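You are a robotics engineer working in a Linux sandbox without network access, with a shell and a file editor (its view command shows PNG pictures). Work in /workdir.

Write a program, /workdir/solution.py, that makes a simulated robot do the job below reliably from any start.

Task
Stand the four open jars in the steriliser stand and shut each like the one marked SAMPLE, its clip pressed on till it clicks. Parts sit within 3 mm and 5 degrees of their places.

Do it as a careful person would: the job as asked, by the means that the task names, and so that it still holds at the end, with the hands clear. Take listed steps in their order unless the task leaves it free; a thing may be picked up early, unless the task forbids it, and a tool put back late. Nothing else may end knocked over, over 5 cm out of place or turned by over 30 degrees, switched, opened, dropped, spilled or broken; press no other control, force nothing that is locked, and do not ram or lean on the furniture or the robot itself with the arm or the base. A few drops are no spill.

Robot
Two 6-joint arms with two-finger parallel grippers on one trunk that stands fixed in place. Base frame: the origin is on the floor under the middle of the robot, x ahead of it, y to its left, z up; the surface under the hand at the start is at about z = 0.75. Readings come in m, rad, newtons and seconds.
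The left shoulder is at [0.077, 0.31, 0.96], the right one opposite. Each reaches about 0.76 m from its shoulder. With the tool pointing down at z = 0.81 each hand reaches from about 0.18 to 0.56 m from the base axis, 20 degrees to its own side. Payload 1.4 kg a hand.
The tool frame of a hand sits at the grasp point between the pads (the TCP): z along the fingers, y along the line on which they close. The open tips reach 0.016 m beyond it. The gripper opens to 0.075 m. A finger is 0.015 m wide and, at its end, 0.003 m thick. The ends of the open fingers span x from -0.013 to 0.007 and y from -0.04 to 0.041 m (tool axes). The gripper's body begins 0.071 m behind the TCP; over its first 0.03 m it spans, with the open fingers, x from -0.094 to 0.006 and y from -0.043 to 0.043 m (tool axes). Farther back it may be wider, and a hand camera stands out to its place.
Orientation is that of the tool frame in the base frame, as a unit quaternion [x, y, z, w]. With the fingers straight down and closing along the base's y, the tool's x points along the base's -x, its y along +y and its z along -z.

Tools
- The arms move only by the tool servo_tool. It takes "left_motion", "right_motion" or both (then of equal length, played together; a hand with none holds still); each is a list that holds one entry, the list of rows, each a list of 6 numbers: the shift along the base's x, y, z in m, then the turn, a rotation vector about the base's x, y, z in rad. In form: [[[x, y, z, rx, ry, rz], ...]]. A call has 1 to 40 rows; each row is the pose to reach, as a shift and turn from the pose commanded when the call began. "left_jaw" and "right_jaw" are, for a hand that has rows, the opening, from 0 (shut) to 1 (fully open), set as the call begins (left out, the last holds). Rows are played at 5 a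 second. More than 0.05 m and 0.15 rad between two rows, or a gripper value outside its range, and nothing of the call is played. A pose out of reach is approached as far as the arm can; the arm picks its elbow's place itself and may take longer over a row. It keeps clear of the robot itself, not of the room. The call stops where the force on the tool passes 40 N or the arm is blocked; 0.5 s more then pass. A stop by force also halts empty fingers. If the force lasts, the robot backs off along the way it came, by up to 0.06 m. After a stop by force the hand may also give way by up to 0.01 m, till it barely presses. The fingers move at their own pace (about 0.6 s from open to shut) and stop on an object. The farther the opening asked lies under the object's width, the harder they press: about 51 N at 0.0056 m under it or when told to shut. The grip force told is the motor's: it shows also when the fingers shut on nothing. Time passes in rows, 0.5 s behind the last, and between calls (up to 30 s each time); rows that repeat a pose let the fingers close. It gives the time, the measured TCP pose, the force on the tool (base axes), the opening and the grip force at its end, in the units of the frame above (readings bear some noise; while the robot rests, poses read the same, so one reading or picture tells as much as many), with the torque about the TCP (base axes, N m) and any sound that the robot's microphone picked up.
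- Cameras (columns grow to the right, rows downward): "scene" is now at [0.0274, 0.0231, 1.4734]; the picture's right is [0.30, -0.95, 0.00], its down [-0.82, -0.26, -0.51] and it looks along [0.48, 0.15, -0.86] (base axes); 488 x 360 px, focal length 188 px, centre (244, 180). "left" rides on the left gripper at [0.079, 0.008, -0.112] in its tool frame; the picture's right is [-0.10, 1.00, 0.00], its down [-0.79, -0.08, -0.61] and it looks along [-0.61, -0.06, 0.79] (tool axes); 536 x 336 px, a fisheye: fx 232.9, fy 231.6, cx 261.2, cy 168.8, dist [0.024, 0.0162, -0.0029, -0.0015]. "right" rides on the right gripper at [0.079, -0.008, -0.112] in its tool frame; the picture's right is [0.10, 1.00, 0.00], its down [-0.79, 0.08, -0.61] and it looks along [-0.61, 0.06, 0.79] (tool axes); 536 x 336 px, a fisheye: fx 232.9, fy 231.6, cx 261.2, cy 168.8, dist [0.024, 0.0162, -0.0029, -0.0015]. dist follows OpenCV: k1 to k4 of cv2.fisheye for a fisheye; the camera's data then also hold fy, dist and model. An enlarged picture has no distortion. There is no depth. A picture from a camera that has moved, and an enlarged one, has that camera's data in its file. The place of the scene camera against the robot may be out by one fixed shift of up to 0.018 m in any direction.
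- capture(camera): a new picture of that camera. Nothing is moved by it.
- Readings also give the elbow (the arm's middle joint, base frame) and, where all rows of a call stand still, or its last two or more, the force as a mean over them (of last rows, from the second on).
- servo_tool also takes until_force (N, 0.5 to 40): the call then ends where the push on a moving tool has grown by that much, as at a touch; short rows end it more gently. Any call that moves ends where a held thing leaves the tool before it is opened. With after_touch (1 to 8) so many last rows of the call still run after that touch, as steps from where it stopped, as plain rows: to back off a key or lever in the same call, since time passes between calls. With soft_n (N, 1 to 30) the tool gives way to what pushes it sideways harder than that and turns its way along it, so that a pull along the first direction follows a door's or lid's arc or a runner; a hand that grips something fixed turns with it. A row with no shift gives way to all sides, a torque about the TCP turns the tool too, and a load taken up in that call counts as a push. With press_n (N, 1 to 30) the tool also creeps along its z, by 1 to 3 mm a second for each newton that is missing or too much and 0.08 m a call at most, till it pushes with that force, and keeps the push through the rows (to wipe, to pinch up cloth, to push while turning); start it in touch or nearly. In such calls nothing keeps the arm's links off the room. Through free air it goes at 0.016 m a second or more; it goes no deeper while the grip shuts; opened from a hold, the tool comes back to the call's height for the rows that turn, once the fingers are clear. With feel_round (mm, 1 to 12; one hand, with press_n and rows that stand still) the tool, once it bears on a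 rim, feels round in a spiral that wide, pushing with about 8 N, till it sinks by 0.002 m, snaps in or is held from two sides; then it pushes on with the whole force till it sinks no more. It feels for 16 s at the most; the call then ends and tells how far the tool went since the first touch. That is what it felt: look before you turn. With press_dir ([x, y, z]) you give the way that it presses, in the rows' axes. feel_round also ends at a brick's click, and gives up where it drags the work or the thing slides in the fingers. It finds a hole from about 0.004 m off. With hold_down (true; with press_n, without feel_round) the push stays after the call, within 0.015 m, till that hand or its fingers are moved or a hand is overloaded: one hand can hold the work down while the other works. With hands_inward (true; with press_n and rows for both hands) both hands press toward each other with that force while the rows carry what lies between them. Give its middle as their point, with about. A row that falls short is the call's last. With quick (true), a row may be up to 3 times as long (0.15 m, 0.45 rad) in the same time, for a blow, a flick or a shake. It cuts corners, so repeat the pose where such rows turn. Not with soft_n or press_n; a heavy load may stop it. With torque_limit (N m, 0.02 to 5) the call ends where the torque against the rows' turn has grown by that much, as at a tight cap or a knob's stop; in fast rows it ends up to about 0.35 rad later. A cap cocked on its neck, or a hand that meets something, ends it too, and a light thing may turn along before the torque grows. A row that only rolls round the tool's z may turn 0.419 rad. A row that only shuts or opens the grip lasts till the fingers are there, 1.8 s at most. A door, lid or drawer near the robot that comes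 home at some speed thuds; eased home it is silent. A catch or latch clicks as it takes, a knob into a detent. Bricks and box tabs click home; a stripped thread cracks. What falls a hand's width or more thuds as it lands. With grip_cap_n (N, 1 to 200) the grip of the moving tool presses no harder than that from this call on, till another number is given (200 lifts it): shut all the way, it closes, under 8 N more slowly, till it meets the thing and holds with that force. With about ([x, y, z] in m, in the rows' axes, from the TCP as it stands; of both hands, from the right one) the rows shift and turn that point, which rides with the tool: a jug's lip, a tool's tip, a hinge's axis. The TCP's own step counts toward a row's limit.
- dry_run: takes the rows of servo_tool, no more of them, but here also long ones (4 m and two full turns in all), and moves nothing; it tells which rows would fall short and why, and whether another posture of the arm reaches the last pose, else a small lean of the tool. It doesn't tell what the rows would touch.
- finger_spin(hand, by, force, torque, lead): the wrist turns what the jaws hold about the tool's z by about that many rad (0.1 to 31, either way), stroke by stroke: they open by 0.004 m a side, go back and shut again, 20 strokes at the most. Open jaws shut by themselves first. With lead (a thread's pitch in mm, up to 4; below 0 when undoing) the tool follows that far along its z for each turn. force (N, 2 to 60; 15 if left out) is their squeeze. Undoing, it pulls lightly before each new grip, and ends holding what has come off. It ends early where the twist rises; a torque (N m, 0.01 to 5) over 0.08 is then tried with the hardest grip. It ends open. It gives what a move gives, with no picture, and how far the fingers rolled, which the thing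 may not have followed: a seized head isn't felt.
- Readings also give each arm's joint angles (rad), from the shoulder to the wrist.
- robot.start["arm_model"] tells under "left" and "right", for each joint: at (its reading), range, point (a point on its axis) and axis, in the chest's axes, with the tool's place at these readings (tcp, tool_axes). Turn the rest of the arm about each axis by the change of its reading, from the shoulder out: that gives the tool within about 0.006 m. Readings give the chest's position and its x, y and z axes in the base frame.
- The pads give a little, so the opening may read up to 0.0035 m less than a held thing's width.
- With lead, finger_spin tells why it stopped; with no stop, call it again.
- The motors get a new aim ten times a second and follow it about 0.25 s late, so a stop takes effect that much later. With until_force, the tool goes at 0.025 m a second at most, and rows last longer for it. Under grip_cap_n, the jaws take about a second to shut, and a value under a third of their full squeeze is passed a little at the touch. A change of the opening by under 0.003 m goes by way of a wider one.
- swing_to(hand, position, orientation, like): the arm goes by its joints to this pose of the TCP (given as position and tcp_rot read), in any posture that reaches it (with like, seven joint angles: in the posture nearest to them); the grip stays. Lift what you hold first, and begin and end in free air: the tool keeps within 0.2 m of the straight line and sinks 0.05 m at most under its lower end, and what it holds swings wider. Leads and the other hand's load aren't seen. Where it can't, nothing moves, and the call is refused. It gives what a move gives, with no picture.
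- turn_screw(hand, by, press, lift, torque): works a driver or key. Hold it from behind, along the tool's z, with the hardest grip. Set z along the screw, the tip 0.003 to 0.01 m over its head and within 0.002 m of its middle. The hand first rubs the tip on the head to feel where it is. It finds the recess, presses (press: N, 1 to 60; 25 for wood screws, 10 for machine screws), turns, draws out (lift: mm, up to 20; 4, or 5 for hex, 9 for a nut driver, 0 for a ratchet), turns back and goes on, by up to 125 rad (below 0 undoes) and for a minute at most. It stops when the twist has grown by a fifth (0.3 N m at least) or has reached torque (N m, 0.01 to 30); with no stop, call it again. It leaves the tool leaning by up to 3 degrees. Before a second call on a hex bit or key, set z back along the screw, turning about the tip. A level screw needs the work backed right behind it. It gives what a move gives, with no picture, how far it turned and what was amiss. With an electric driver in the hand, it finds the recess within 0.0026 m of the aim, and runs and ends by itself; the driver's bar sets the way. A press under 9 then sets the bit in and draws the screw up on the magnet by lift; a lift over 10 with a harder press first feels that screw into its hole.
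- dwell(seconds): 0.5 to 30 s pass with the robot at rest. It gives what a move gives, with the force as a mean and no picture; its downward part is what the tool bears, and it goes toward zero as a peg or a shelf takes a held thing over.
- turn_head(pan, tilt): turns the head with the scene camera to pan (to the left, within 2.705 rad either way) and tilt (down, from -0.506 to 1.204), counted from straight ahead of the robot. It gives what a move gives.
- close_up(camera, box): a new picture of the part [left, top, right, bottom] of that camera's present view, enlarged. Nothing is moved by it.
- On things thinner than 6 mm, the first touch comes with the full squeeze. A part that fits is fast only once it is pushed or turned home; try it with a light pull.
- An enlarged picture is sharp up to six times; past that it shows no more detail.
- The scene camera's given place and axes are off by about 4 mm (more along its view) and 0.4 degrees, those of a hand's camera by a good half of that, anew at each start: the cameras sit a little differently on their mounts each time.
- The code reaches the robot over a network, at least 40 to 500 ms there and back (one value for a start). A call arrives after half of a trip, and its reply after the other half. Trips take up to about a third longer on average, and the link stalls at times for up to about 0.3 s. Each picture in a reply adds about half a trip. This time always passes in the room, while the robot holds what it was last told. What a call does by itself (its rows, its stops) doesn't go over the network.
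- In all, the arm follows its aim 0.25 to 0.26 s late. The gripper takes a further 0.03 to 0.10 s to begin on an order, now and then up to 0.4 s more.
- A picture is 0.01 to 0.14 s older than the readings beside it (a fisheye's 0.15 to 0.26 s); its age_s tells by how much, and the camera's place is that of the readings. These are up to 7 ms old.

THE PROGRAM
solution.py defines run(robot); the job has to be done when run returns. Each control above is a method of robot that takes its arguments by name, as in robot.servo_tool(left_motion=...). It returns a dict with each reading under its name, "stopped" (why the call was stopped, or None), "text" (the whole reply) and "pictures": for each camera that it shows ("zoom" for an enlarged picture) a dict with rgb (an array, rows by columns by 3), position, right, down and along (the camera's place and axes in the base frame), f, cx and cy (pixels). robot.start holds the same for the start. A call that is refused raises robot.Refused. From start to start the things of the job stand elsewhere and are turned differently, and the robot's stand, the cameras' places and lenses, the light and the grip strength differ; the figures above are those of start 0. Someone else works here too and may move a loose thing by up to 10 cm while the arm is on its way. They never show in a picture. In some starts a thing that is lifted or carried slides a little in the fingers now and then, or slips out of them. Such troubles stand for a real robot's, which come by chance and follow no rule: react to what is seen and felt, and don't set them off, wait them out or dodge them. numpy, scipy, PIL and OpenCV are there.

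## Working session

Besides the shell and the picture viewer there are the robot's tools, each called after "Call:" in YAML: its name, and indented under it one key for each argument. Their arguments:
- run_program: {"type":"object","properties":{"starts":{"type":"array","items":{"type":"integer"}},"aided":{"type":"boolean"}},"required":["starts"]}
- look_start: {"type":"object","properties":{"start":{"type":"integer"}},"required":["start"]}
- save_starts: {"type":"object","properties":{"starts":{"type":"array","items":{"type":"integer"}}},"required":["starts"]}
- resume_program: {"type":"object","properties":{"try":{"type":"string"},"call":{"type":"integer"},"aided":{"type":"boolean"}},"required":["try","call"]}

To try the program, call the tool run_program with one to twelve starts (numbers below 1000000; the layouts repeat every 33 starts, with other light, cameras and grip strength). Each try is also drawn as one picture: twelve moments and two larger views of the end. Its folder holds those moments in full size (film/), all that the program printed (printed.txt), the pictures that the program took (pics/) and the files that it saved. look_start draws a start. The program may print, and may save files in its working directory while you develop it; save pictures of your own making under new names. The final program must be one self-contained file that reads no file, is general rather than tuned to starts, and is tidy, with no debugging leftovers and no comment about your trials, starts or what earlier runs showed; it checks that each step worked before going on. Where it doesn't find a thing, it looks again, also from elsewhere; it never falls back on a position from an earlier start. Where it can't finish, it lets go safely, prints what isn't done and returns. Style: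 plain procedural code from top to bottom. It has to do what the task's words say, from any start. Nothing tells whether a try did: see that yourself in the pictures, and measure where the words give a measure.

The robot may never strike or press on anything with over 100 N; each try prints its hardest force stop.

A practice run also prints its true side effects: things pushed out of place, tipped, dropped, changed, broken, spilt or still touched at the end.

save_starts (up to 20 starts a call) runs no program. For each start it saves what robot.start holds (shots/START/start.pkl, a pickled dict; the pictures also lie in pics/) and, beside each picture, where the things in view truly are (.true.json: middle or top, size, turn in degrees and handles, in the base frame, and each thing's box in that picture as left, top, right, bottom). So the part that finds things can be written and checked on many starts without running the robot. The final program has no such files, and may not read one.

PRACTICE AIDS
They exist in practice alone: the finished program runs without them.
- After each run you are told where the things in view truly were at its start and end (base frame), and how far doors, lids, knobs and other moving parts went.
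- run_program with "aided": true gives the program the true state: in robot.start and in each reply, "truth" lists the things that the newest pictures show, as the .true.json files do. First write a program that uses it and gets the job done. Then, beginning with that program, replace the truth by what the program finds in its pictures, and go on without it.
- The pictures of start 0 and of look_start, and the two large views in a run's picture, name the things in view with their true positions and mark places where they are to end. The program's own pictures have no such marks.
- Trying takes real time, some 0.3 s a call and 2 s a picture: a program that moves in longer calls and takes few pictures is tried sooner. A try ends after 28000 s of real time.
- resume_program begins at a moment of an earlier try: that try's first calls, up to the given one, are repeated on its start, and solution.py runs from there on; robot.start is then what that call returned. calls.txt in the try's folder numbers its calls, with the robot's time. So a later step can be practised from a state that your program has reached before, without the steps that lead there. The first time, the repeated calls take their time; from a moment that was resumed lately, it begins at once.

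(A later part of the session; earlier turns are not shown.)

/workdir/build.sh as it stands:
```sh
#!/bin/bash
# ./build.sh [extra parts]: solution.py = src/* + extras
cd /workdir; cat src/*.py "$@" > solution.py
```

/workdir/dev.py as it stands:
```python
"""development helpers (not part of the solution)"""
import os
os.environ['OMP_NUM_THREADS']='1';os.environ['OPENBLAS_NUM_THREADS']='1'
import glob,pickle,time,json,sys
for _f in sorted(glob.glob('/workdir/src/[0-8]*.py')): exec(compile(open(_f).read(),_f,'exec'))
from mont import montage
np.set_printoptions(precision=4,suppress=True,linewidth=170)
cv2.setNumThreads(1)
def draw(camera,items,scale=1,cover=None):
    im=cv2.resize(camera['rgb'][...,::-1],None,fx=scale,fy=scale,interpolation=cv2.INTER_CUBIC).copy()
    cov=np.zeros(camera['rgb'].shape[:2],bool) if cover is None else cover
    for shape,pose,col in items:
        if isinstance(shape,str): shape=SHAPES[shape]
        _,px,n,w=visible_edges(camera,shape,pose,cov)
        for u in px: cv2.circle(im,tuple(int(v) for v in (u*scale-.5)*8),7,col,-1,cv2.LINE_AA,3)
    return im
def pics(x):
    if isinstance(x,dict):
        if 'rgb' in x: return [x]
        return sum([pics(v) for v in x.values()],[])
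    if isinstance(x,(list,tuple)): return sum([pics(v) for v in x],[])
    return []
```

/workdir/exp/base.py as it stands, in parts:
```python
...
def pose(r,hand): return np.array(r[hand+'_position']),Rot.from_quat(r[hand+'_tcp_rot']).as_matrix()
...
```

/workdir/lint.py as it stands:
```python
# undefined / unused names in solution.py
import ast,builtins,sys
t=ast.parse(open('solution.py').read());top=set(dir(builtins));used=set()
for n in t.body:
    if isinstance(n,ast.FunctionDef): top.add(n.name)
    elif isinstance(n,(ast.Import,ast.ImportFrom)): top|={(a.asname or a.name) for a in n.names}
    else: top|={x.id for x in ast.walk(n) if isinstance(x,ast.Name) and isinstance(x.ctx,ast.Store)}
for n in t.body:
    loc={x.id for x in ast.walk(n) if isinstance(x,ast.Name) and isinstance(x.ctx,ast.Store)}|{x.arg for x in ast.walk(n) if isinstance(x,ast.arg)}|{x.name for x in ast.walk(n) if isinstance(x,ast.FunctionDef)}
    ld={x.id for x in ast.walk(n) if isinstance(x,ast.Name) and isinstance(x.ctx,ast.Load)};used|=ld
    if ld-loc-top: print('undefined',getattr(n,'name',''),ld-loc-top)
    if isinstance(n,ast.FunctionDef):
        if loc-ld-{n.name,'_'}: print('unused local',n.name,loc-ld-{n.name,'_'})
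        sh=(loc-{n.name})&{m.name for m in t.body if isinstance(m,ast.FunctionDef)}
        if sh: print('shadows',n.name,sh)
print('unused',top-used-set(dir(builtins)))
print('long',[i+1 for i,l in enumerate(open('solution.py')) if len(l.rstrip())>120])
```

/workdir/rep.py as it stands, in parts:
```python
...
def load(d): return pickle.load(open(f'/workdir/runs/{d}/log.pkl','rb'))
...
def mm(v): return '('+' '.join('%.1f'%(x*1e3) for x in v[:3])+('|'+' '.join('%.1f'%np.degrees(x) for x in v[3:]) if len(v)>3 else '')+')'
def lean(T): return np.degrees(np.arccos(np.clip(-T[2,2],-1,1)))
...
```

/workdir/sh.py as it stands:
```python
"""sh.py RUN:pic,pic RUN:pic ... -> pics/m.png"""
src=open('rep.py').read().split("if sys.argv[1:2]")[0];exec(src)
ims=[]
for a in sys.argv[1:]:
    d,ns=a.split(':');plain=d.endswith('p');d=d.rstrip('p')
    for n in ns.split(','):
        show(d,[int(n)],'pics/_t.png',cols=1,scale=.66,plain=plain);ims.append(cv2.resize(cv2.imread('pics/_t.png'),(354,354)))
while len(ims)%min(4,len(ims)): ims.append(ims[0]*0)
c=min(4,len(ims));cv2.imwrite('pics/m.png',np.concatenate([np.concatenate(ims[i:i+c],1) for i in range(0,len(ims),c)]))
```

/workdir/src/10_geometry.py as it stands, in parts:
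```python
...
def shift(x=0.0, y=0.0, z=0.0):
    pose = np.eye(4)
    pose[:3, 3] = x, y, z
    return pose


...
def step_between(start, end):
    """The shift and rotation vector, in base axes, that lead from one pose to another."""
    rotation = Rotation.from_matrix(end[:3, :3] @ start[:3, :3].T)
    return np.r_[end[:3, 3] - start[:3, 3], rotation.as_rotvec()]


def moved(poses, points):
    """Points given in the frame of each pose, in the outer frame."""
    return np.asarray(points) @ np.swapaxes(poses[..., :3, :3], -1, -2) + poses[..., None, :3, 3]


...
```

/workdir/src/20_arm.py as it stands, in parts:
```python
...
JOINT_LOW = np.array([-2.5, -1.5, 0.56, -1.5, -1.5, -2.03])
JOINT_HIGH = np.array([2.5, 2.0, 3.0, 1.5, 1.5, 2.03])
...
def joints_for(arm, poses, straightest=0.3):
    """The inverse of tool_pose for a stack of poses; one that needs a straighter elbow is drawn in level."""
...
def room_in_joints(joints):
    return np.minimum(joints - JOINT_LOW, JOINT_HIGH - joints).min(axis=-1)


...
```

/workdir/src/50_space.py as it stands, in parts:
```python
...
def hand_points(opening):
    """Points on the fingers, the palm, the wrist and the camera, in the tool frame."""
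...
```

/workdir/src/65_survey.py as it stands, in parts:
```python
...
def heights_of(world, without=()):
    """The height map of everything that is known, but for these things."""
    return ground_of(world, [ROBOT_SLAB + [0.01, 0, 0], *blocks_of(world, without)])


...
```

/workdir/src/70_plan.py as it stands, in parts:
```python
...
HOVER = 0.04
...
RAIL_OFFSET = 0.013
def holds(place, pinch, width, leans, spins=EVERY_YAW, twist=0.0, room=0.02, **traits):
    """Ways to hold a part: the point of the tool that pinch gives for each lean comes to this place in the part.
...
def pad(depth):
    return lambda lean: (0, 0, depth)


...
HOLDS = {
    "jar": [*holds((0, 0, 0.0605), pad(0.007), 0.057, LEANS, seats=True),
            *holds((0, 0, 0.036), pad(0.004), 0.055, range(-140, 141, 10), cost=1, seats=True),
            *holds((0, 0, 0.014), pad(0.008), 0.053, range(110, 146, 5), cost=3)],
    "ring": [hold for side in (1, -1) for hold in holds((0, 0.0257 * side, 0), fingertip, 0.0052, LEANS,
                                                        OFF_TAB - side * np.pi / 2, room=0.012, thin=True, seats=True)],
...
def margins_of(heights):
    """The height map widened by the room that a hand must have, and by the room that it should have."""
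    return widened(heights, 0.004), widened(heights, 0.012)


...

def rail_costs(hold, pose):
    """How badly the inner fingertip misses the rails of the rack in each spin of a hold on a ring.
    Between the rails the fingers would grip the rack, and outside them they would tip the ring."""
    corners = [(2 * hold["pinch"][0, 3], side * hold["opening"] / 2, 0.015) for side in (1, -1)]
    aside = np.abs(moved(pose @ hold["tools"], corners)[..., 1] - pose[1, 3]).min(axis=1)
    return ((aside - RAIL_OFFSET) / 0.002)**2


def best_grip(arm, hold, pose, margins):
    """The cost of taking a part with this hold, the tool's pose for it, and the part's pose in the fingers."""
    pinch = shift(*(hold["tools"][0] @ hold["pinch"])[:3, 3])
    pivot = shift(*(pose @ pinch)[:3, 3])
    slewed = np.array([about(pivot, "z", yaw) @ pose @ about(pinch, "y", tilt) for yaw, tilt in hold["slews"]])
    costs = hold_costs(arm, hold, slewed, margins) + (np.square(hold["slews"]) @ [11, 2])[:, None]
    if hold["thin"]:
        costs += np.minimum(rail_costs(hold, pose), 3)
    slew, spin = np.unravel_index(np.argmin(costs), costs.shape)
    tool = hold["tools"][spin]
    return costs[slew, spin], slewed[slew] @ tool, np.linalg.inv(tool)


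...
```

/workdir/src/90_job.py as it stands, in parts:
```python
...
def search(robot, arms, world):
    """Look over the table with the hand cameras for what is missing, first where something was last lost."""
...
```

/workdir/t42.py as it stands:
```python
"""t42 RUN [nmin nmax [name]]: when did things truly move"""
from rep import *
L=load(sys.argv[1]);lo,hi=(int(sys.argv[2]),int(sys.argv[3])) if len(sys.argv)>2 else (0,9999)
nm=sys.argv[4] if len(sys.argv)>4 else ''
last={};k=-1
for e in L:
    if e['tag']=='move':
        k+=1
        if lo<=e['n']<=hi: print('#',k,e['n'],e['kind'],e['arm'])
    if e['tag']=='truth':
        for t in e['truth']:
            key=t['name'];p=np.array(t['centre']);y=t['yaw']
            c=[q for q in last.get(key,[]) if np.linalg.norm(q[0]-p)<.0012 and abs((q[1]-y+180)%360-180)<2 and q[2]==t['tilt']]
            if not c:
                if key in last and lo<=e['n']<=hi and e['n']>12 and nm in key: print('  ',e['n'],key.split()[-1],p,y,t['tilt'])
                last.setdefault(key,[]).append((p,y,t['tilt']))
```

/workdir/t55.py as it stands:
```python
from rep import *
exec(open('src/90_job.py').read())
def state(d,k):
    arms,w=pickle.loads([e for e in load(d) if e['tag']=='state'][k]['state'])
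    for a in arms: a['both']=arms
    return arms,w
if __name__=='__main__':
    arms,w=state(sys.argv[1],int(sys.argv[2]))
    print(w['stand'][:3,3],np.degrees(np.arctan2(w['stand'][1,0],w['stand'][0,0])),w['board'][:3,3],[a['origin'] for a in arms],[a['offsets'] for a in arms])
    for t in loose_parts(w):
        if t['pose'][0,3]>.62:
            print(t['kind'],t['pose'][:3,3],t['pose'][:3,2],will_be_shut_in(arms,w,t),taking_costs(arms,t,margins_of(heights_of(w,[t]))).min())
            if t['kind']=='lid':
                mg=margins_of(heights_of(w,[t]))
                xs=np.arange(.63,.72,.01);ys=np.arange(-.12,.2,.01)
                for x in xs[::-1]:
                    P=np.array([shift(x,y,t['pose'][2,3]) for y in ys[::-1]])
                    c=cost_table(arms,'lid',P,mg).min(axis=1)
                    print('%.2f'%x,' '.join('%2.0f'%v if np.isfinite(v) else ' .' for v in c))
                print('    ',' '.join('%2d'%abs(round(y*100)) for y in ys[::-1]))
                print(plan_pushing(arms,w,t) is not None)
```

```bash
cd /workdir; cat > t86.py <<'E'
from t55 import *
for d in ('027_start111','026_start78'):
    arms,w=state(d,0);arm=arms[1];arm['misses']=[]
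    lid=max([t for t in w['things'] if t['kind']=='lid'],key=lambda t:t['pose'][0,3])
    smp=[t for t in w['things'] if t['kind']=='sample'][0]
    hand=hand_points(0);res=[]
    for inset in (0,.008,.016):
      for twist in np.radians(np.arange(-180,180,15)):
        for h in holds((-inset,0,.021),pad(.016),0.,range(20,70,5),np.radians(np.arange(-60,61,5)),twist=twist,room=0.):
            T=lid['pose']@h['tools'];J=joints_for(arm,T);room=np.minimum(room_in_joints(J),room_in_joints(joints_for(arm,shift(z=HOVER)@T)))
            P=moved(T,hand);dd=np.linalg.norm(P[...,:2]-smp['pose'][:2,3],axis=-1)
            top=smp['pose'][2,3]
            cl=np.minimum(np.maximum(dd-.032,P[...,2]-top-.0835),np.maximum(dd-.012,P[...,2]-top-.095));cl=np.minimum(cl,np.maximum(dd-.05,P[...,2]-top)).min(1)
            tb=P[...,2].min(1)-.75
            for k in np.flatnonzero((room>0.02)&(tb>.004)): res.append((round(cl[k]*1e3),round(room[k],2),inset,round(np.degrees(twist)),round(lean(h['tools'][0])),round(np.degrees(h['spins'][k])),int(np.argmin(np.minimum(J[k]-JOINT_LOW,JOINT_HIGH-J[k]))),J[k].round(2)))
    res.sort(key=lambda r:-r[0]);print(d,len(res))
    for r in res[:6]+[r for r in res if r[1]>.06][:6]: print(*r)
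E
python3 t86.py
```

```text
027_start111 1671
18 0.14 0.016 0 55 -15 2 [ 0.33  1.34  0.72  0.22 -0.47 -0.33]
13 0.05 0.008 135 45 -10 5 [ 0.37  1.41  0.68  0.36 -0.38  1.98]
11 0.05 0.016 135 45 -10 5 [ 0.38  1.36  0.78  0.31 -0.39  1.98]
10 0.15 0.008 0 55 -10 2 [ 0.3   1.34  0.73  0.19 -0.39 -0.26]
10 0.05 0.008 120 40 0 2 [ 0.33  1.4   0.63  0.47 -0.22  1.87]
10 0.25 0.016 0 55 -10 2 [ 0.31  1.29  0.83  0.13 -0.39 -0.26]
18 0.14 0.016 0 55 -15 2 [ 0.33  1.34  0.72  0.22 -0.47 -0.33]
10 0.15 0.008 0 55 -10 2 [ 0.3   1.34  0.73  0.19 -0.39 -0.26]
10 0.25 0.016 0 55 -10 2 [ 0.31  1.29  0.83  0.13 -0.39 -0.26]
8 0.09 0.016 -15 50 -10 2 [ 0.28  1.33  0.69  0.32 -0.35 -0.54]
8 0.17 0.016 120 40 0 5 [ 0.34  1.33  0.76  0.4  -0.22  1.86]
7 0.12 0 0 55 -5 2 [ 0.28  1.36  0.7   0.18 -0.3  -0.19]
026_start78 1660
18 0.12 0.016 0 55 -15 2 [ 0.33  1.35  0.7   0.24 -0.48 -0.33]
13 0.05 0.008 135 45 -10 5 [ 0.37  1.42  0.66  0.37 -0.39  1.98]
12 0.05 0.016 135 45 -10 5 [ 0.38  1.37  0.77  0.32 -0.39  1.98]
11 0.13 0.008 0 55 -10 2 [ 0.3   1.35  0.71  0.2  -0.39 -0.25]
10 0.03 0.008 120 40 0 2 [ 0.34  1.4   0.61  0.48 -0.22  1.87]
10 0.24 0.016 0 55 -10 2 [ 0.31  1.3   0.82  0.14 -0.4  -0.26]
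18 0.12 0.016 0 55 -15 2 [ 0.33  1.35  0.7   0.24 -0.48 -0.33]
11 0.13 0.008 0 55 -10 2 [ 0.3   1.35  0.71  0.2  -0.39 -0.25]
10 0.24 0.016 0 55 -10 2 [ 0.31  1.3   0.82  0.14 -0.4  -0.26]
8 0.07 0.016 -15 50 -10 2 [ 0.28  1.34  0.67  0.33 -0.35 -0.53]
8 0.17 0.016 120 40 0 5 [ 0.34  1.34  0.74  0.41 -0.22  1.86]
7 0.1 0 0 55 -5 2 [ 0.28  1.36  0.68  0.19 -0.3  -0.18]
```

```bash
cd /workdir; python3 rep.py 042_start176 6 6 | cut -c1-200;  python3 t42.py 042_start176 320 380 ring; python3 rep.py 042_start173 10 10 | cut -c1-200; python3 t42.py 042_start173 480 560 ring; python3 rep.py 042_start175 14 14 | cut -c1-200; python3 sh.py 042_start176:442,451,466,481
```

```text
#6 n327 t615 ring left 14° [379. 540. 776.]->[560. 223. 830.] SEAT cost 0.6 cpu 0
  fit332 refit ring 0.87 (-2.8 1.7 0.9|-0.2 1.4 -0.5)
  creep (-2.8 2.1 -30.2) (1.3 0.6 -7.9) (-0.2 -0.4 -1.2) rot [-0.8  1.2  0. ]
  creep (-0.2 -0.4 -6.7) (-0.5 -0.9 -2.6) (-0.4 -0.8 -2.2) rot [-0.7  1.1 -0.1]
  fit341 refit ring 0.15 (1.8 -5.4 1.0|-0.6 -3.9 -0.6)
  took False 17.0
# 6 327 ring left
   341 ring [0.296 0.605 0.756] -159.0 158
   341 ring [0.454 0.527 0.777] 108.0 0
   341 ring [0.602 0.547 0.777] 141.0 0
# 7 351 ring left
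   369 ring [0.56  0.22  0.869] 39.0 6
   375 ring [0.556 0.222 0.865] 44.0 2

#10 n491 t1019 ring left 14° [558. 527. 776.]->[420. 208. 830.] SEAT cost 1.4 cpu 0
  fit496 refit ring 0.86 (-1.0 -0.2 -0.6|-0.4 1.6 -0.7)
  creep (-0.7 0.6 -31.2) (-0.9 -0.1 -10.0) (0.8 -0.3 0.9) rot [-0.4  1.3 -0.6]
  creep (0.8 -0.3 -4.6) (0.9 0.5 -2.5) (0.7 0.3 -2.2) rot [-0.3  1.2 -0.4]
  fit505 refit ring 0.26 (3.2 1.2 1.1|-1.4 -0.8 1.4)
  took False 16.9
   481 ring [0.412 0.113 0.831] 96.0 0
# 10 491 ring left
   505 ring [0.578 0.499 0.772] 81.0 17
# 11 515 ring left
   538 ring [0.411 0.208 0.865] 86.0 7
   544 ring [0.413 0.208 0.866] 88.0 3
   553 ring [0.412 0.208 0.831] 90.0 0

#14 n657 t1384 clip right 40° [628. -12. 762.]->[518.  90. 819.] SEAT cost 4.5 cpu 1
  fit662 refit clip 0.64 (4.0 -0.9 -8.4|-0.5 2.7 0.1)
  took False 37.0
```

View /workdir/pics/m.png

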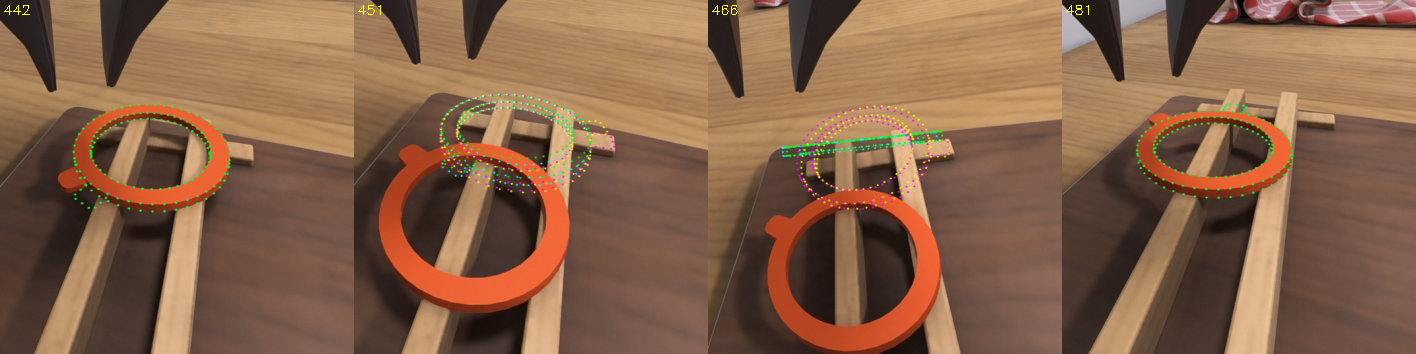

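```bash
cd /workdir; cat > t87.py <<'E'
from rep import *
R=[]
for d in sorted(sum([glob.glob('runs/%s*'%p) for p in sys.argv[1:]],[])):
    d=os.path.basename(d)
    try: L=load(d)
    except: continue
    k=-1;cur=None
    for e in L:
        if e['tag']=='move':
            k+=1;cur=dict(d=d,k=k,mv=e,w=[],tips=[]) if e['kind']=='ring' and abs(e['pose'][2,3]-.776)<.004 else None
        if not cur: continue
        if e['tag']=='fit' and e['kind']=='ring' and not cur['w'] and e['support']>.5 and e['by']=='refit' and e['spread'][0]<.006: cur['fit']=e
        if e['tag']=='creep': cur['tg']=e['target']
        if e['tag']=='truth' and not cur['w']: cur['T']=e['truth']
        if e['tag']=='play' and e['by']=='creep': cur['tip']=e
        if e['tag']=='play' and e['by'] in('set_jaws','rise') and 'tip' in cur: cur['w'].append((e['by'][0],round(e['opening']*1e3,1)));cur['tips'].append(e['tip'])
        if e['tag']=='took':
            cur['ok']=e['ok']
            if 'tip' in cur and 'fit' in cur: R.append(cur)
            cur=None
for r in R:
    p=r['fit']['pose'];T=r['tip']['tip'];op=r['tip']['opening']
    tips=moved(T,[(x,s*op/2,.015) for s in(1,-1) for x in(-.006,.006)])-p[:3,3]
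    inner=tips[:2] if np.linalg.norm(tips[:2,:2].mean(0))<np.linalg.norm(tips[2:,:2].mean(0)) else tips[2:]
    outer=tips[2:] if np.linalg.norm(tips[:2,:2].mean(0))<np.linalg.norm(tips[2:,:2].mean(0)) else tips[:2]
    r['inner']=inner;r['outer']=outer;r['miss']=step_between(T,r['tg'])[2]
    r['line']='%s%s #%d l%d miss%.1f in y(%.0f %.0f) z(%.0f %.0f) out y(%.0f %.0f) az%.0f %s %s'%(r['d'][:3],r['d'][9:],r['k'],lean(T),r['miss']*1e3,*inner[:,1]*1e3,*inner[:,2]*1e3,*outer[:,1]*1e3,np.degrees(np.arctan2(*(outer.mean(0))[[1,0]])),r['w'][:3],mm(step_between(T,r['tips'][0])[:3]) if r['tips'] else '')
print(len(R),sum(not r['ok'] for r in R))
for r in R:
    if not r['ok']: print('BAD',r['line'])
for r in R[::12]: print('   ',r['line'])
pickle.dump([{k:r[k] for k in('ok','inner','outer','miss','line','w')} for r in R],open('/tmp/R.pkl','wb'))
E
python3 t87.py 037 039 042
```

```text
151 6
BAD 037141 #9 l16 miss-2.8 in y(-4 -13) z(5 2) out y(-16 -24) az-34 [('s', 0.0), ('s', 16.9), ('r', 16.9)] (1.3 2.0 2.6)
BAD 037156 #6 l12 miss-2.2 in y(20 14) z(5 3) out y(34 28) az117 [('s', 0.0), ('s', 17.0), ('r', 17.0)] (3.3 -1.1 -3.1)
BAD 039166 #15 l12 miss-2.2 in y(19 13) z(5 3) out y(34 28) az115 [('s', 0.0), ('s', 16.9), ('r', 16.9)] (1.6 -1.2 -0.2)
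BAD 042173 #10 l15 miss-2.2 in y(-19 -13) z(5 2) out y(-33 -27) az-120 [('s', 0.0), ('s', 16.9), ('r', 16.9)] (3.9 -0.1 -4.6)
BAD 042176 #6 l16 miss-2.2 in y(20 14) z(4 0) out y(34 29) az116 [('s', 0.0), ('s', 17.0), ('r', 17.0)] (1.4 -1.1 -4.0)
BAD 042176 #9 l30 miss-2.7 in y(19 14) z(7 1) out y(34 29) az111 [('s', 0.0), ('s', 17.0), ('r', 17.0)] (0.1 0.2 -1.3)
    037137 #4 l36 miss-2.2 in y(-17 -13) z(8 1) out y(-33 -29) az-111 [('s', 4.4), ('r', 4.4)] (0.8 -0.7 0.3)
    037148 #7 l11 miss-2.1 in y(-17 -11) z(4 2) out y(-32 -26) az-119 [('s', 5.4), ('r', 5.4)] (2.5 1.7 0.4)
    037153 #5 l0 miss-2.1 in y(-9 -17) z(-0 -0) out y(-23 -31) az-51 [('s', 6.2), ('r', 6.2)] (-0.5 1.1 -0.1)
    037156 #6 l12 miss-2.2 in y(20 14) z(5 3) out y(34 28) az117 [('s', 0.0), ('s', 17.0), ('r', 17.0)] (3.3 -1.1 -3.1)
    037159 #5 l16 miss-1.9 in y(-19 -13) z(5 1) out y(-34 -28) az-117 [('s', 5.9), ('r', 5.9)] (1.7 1.4 0.4)
    039161 #4 l21 miss-2.6 in y(-5 -13) z(6 2) out y(-15 -24) az-35 [('s', 4.8), ('r', 4.8)] (0.6 0.8 -0.1)
    039164 #5 l6 miss-2.7 in y(-8 -16) z(3 2) out y(-20 -28) az-44 [('s', 5.6), ('r', 5.6)] (-0.5 0.7 -0.0)
    039166 #17 l6 miss-2.6 in y(-7 -16) z(4 2) out y(-20 -28) az-44 [('s', 5.7), ('r', 5.7)] (-0.3 0.3 -0.1)
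    039169 #8 l1 miss-2.4 in y(-10 -17) z(2 2) out y(-23 -30) az-52 [('s', 6.4), ('r', 6.4)] (-0.2 0.5 0.0)
    042164 #9 l11 miss-2.7 in y(18 12) z(5 2) out y(33 26) az121 [('s', 5.4), ('r', 5.2)] (0.8 -0.6 -0.3)
    042172 #7 l36 miss-2.4 in y(-17 -13) z(8 0) out y(-33 -28) az-110 [('s', 4.9), ('r', 4.9)] (0.4 0.2 0.1)
    042175 #7 l11 miss-2.1 in y(18 11) z(6 3) out y(32 25) az123 [('s', 4.5), ('r', 4.5)] (2.5 -1.5 0.5)
    042179 #15 l16 miss-2.0 in y(19 13) z(4 0) out y(34 28) az117 [('s', 4.4), ('r', 4.4)] (1.9 -0.8 0.5)
```

```bash
cd /workdir; python3 t87.py 033 036 037 039 042 | grep -v '^   ' | cut -c1-150; python3 - <<'E'
import pickle,numpy as np,collections
R=pickle.load(open('/tmp/R.pkl','rb'));G=collections.defaultdict(list)
for r in R:
    az=np.degrees(np.arctan2(*(r['outer'].mean(0))[[1,0]]));ys=np.abs(r['inner'][:,1])*1e3
    G[(int(abs(az)//15*15),)].append((r['ok'],ys.min(),ys.max(),[w for b,w in r['w']][:1]))
for k in sorted(G):
    g=G[k];print(k,len(g),'bad',sum(not x[0] for x in g),'ymin %.1f ymax %.1f'%(np.mean([x[1] for x in g]),np.mean([x[2] for x in g])),np.percentile([x[3][0] for x in g if x[0]],[0,10,50,90]))
g=[x for k in G for x in G[k] if k[0]>=105]
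for a in range(10,17): print(a,[sum(a<=x[1]<a+1 and x[0]==o for x in g) for o in(True,False)],end='; ')
E
```

```text
435 13
BAD 033137 #6 l16 miss-2.3 in y(-13 -16) z(5 1) out y(-40 -43) az-66 [('s', 9.6), ('s', 0.0), ('s', 28.0)] (-2.0 1.1 -3.4)
BAD 033137 #8 l9 miss-0.1 in y(-11 -20) z(1 -1) out y(-17 -26) az-37 [('s', 8.8), ('s', 0.0), ('s', 28.0)] (0.3 -0.4 1.7)
BAD 033141 #6 l25 miss-1.0 in y(-34 -37) z(4 -1) out y(-43 -46) az-72 [('s', 8.5), ('r', 8.5), ('s', 9.2)] (-1.1 12.0 -5.3)
BAD 033141 #7 l26 miss-0.4 in y(-22 -24) z(5 -1) out y(-31 -34) az-65 [('s', 10.0), ('s', 0.0), ('s', 28.1)] (0.0 1.2 0.6)
BAD 033141 #8 l27 miss-2.1 in y(-12 -15) z(6 1) out y(-38 -41) az-64 [('s', 10.0), ('s', 0.0), ('s', 28.1)] (-1.3 0.2 -2.6)
BAD 033141 #11 l21 miss-0.6 in y(16 22) z(10 8) out y(23 30) az52 [('s', 9.0), ('s', 0.0), ('s', 28.1)] (0.4 -0.2 0.8)
BAD 033148 #29 l16 miss-3.0 in y(-17 -17) z(7 3) out y(-44 -44) az-83 [('s', 9.9), ('s', 0.0), ('s', 27.9)] (-1.6 -0.2 -3.6)
BAD 037141 #9 l16 miss-2.8 in y(-4 -13) z(5 2) out y(-16 -24) az-34 [('s', 0.0), ('s', 16.9), ('r', 16.9)] (1.3 2.0 2.6)
BAD 037156 #6 l12 miss-2.2 in y(20 14) z(5 3) out y(34 28) az117 [('s', 0.0), ('s', 17.0), ('r', 17.0)] (3.3 -1.1 -3.1)
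BAD 039166 #15 l12 miss-2.2 in y(19 13) z(5 3) out y(34 28) az115 [('s', 0.0), ('s', 16.9), ('r', 16.9)] (1.6 -1.2 -0.2)
BAD 042173 #10 l15 miss-2.2 in y(-19 -13) z(5 2) out y(-33 -27) az-120 [('s', 0.0), ('s', 16.9), ('r', 16.9)] (3.9 -0.1 -4.6)
BAD 042176 #6 l16 miss-2.2 in y(20 14) z(4 0) out y(34 29) az116 [('s', 0.0), ('s', 17.0), ('r', 17.0)] (1.4 -1.1 -4.0)
BAD 042176 #9 l30 miss-2.7 in y(19 14) z(7 1) out y(34 29) az111 [('s', 0.0), ('s', 17.0), ('r', 17.0)] (0.1 0.2 -1.3)
(15,) 9 bad 0 ymin 2.2 ymax 11.5 [4.4  4.4  5.   6.88]
(30,) 138 bad 2 ymin 6.2 ymax 14.5 [4.3 4.4 5.5 6.1]
(45,) 61 bad 1 ymin 10.9 ymax 17.9 [4.4  5.32 6.05 9.55]
(60,) 11 bad 4 ymin 19.7 ymax 22.8 [ 8.6   8.6   9.7  10.22]
(75,) 2 bad 1 ymin 15.9 ymax 17.5 [9.8 9.8 9.8 9.8]
(90,) 5 bad 0 ymin 17.2 ymax 19.6 [ 8.8   9.24  9.9  10.1 ]
(105,) 55 bad 5 ymin 14.7 ymax 20.1 [ 4.    4.3   4.95 10.1 ]
(120,) 86 bad 0 ymin 10.0 ymax 17.5 [4.2 4.4 5.2 6.1]
(135,) 63 bad 0 ymin 7.1 ymax 16.1 [4.3 4.4 5.4 6.1]
(150,) 5 bad 0 ymin 2.5 ymax 13.1 [ 4.6   4.96  6.1  12.88]
10 [np.int64(20), np.int64(0)]; 11 [np.int64(24), np.int64(0)]; 12 [np.int64(16), np.int64(1)]; 13 [np.int64(18), np.int64(3)]; 14 [np.int64(3), np.int64(1)]; 15 [np.int64(0), np.int64(0)]; 16 [np.int64(0), np.int64(0)]; 
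```

```bash
cd /workdir; python3 - <<'E'
import pickle,numpy as np,collections,re
R=pickle.load(open('/tmp/R.pkl','rb'));G=collections.defaultdict(lambda:[0,0])
for r in R:
    if r['line'].startswith('033'): continue
    az=abs(np.degrees(np.arctan2(*(r['outer'].mean(0))[[1,0]])));l=int(re.search(r' l(\d+)',r['line']).group(1))
    G[(int(az//6*6),min(l//10,3)*10)][0 if r['ok'] else 1]+=1
for a in sorted({k[0] for k in G}): print(a,[tuple(G[(a,l)]) for l in(0,10,20,30)])
E
```

```text
18 [(0, 0), (1, 0), (0, 0), (0, 0)]
24 [(0, 0), (3, 0), (0, 0), (4, 0)]
30 [(1, 0), (8, 1), (12, 0), (5, 0)]
36 [(19, 0), (33, 0), (10, 0), (13, 0)]
42 [(29, 0), (5, 0), (4, 0), (6, 0)]
48 [(27, 0), (0, 0), (0, 0), (5, 0)]
54 [(4, 0), (0, 0), (0, 0), (1, 0)]
102 [(0, 0), (0, 0), (0, 0), (1, 0)]
108 [(0, 0), (1, 0), (3, 0), (5, 1)]
114 [(0, 0), (9, 4), (14, 0), (5, 0)]
120 [(12, 0), (5, 0), (1, 0), (3, 0)]
126 [(8, 0), (5, 0), (16, 0), (14, 0)]
132 [(19, 0), (11, 0), (13, 0), (6, 0)]
138 [(16, 0), (4, 0), (5, 0), (3, 0)]
144 [(3, 0), (3, 0), (0, 0), (1, 0)]
150 [(2, 0), (2, 0), (0, 0), (0, 0)]
156 [(0, 0), (0, 0), (1, 0), (0, 0)]
```

```bash
cd /workdir; python3 - <<'E'
p='src/70_plan.py';s=open(p).read()
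a=s.index('def rail_costs');b=s.index('def best_grip')
s=s[:a]+'''def rail_costs(hold, pose):
    """How badly the inner fingertip misses the rails of the rack in each spin of a hold on a ring.
    Between the rails the fingers would grip the rack, and outside them they would tip the ring.
    Of the fingertip's middle and its lowest corner, the one that is farther out counts."""
    points = [(x, side * hold["opening"] / 2, 0.015) for side in (1, -1) for x in (0, 2 * hold["pinch"][0, 3])]
    aside = np.abs(moved(pose @ hold["tools"], points)[..., 1] - pose[1, 3]).reshape(-1, 2, 2).max(axis=2).min(axis=1)
    return ((aside - RAIL_OFFSET) / 0.002)**2


'''+s[b:]
open(p,'w').write(s)
E
cat > t88.py <<'E'
from t55 import *
for d,k in (('042_start176',6),('042_start176',9),('042_start173',10),('042_start172',5),('042_start179',15)):
    arms,w=state(d,k);mv=[e for e in load(d) if e['tag']=='move'][k];out=[]
    for t in w['things']:
        if t['kind']=='ring':
            mg=margins_of(heights_of(w,[t]))
            for h in HOLDS['ring']:
                if abs(lean(h['tools'][0])-lean(mv['hold']))<1:
                    c,T,_=best_grip(arms[0],h,t['pose'],mg);v=moved(T,[[0,0,.015]])[0]-t['pose'][:3,3]
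                    if np.isfinite(c): out.append('%.1f@%d'%(c,np.degrees(np.arctan2(v[1],v[0]))))
    print(d,k,out)
E
python3 t88.py; ./build.sh; python3 lint.py; rm -rf /tmp/src_bak10; cp -r src /tmp/src_bak10; ./build.sh exp/dbg.py
```

```text
042_start176 6 ['1.5@44', '0.3@131', '1.2@-144', '0.4@-39', '1.3@47', '0.3@134', '1.3@-141', '0.3@-36']
042_start176 9 ['5.1@-127', '1.0@128', '3.8@-73']
042_start173 10 ['2.0@-135', '4.1@161', '4.9@-168', '1.8@-129']
042_start172 5 ['2.0@-135', '0.5@131', '1.3@-144', '0.5@-33', '1.4@47', '0.4@134', '1.5@-141', '0.5@-36', '5.3@-123']
042_start179 15 ['3.2@-129', '6.4@173', '1.2@44', '0.3@131', '1.1@-144', '0.4@-33', '0.5@143', '0.3@134', '1.0@-45', '0.3@-36']
unused local pad {'lean'}
unused {'run', '_'}
long []
```

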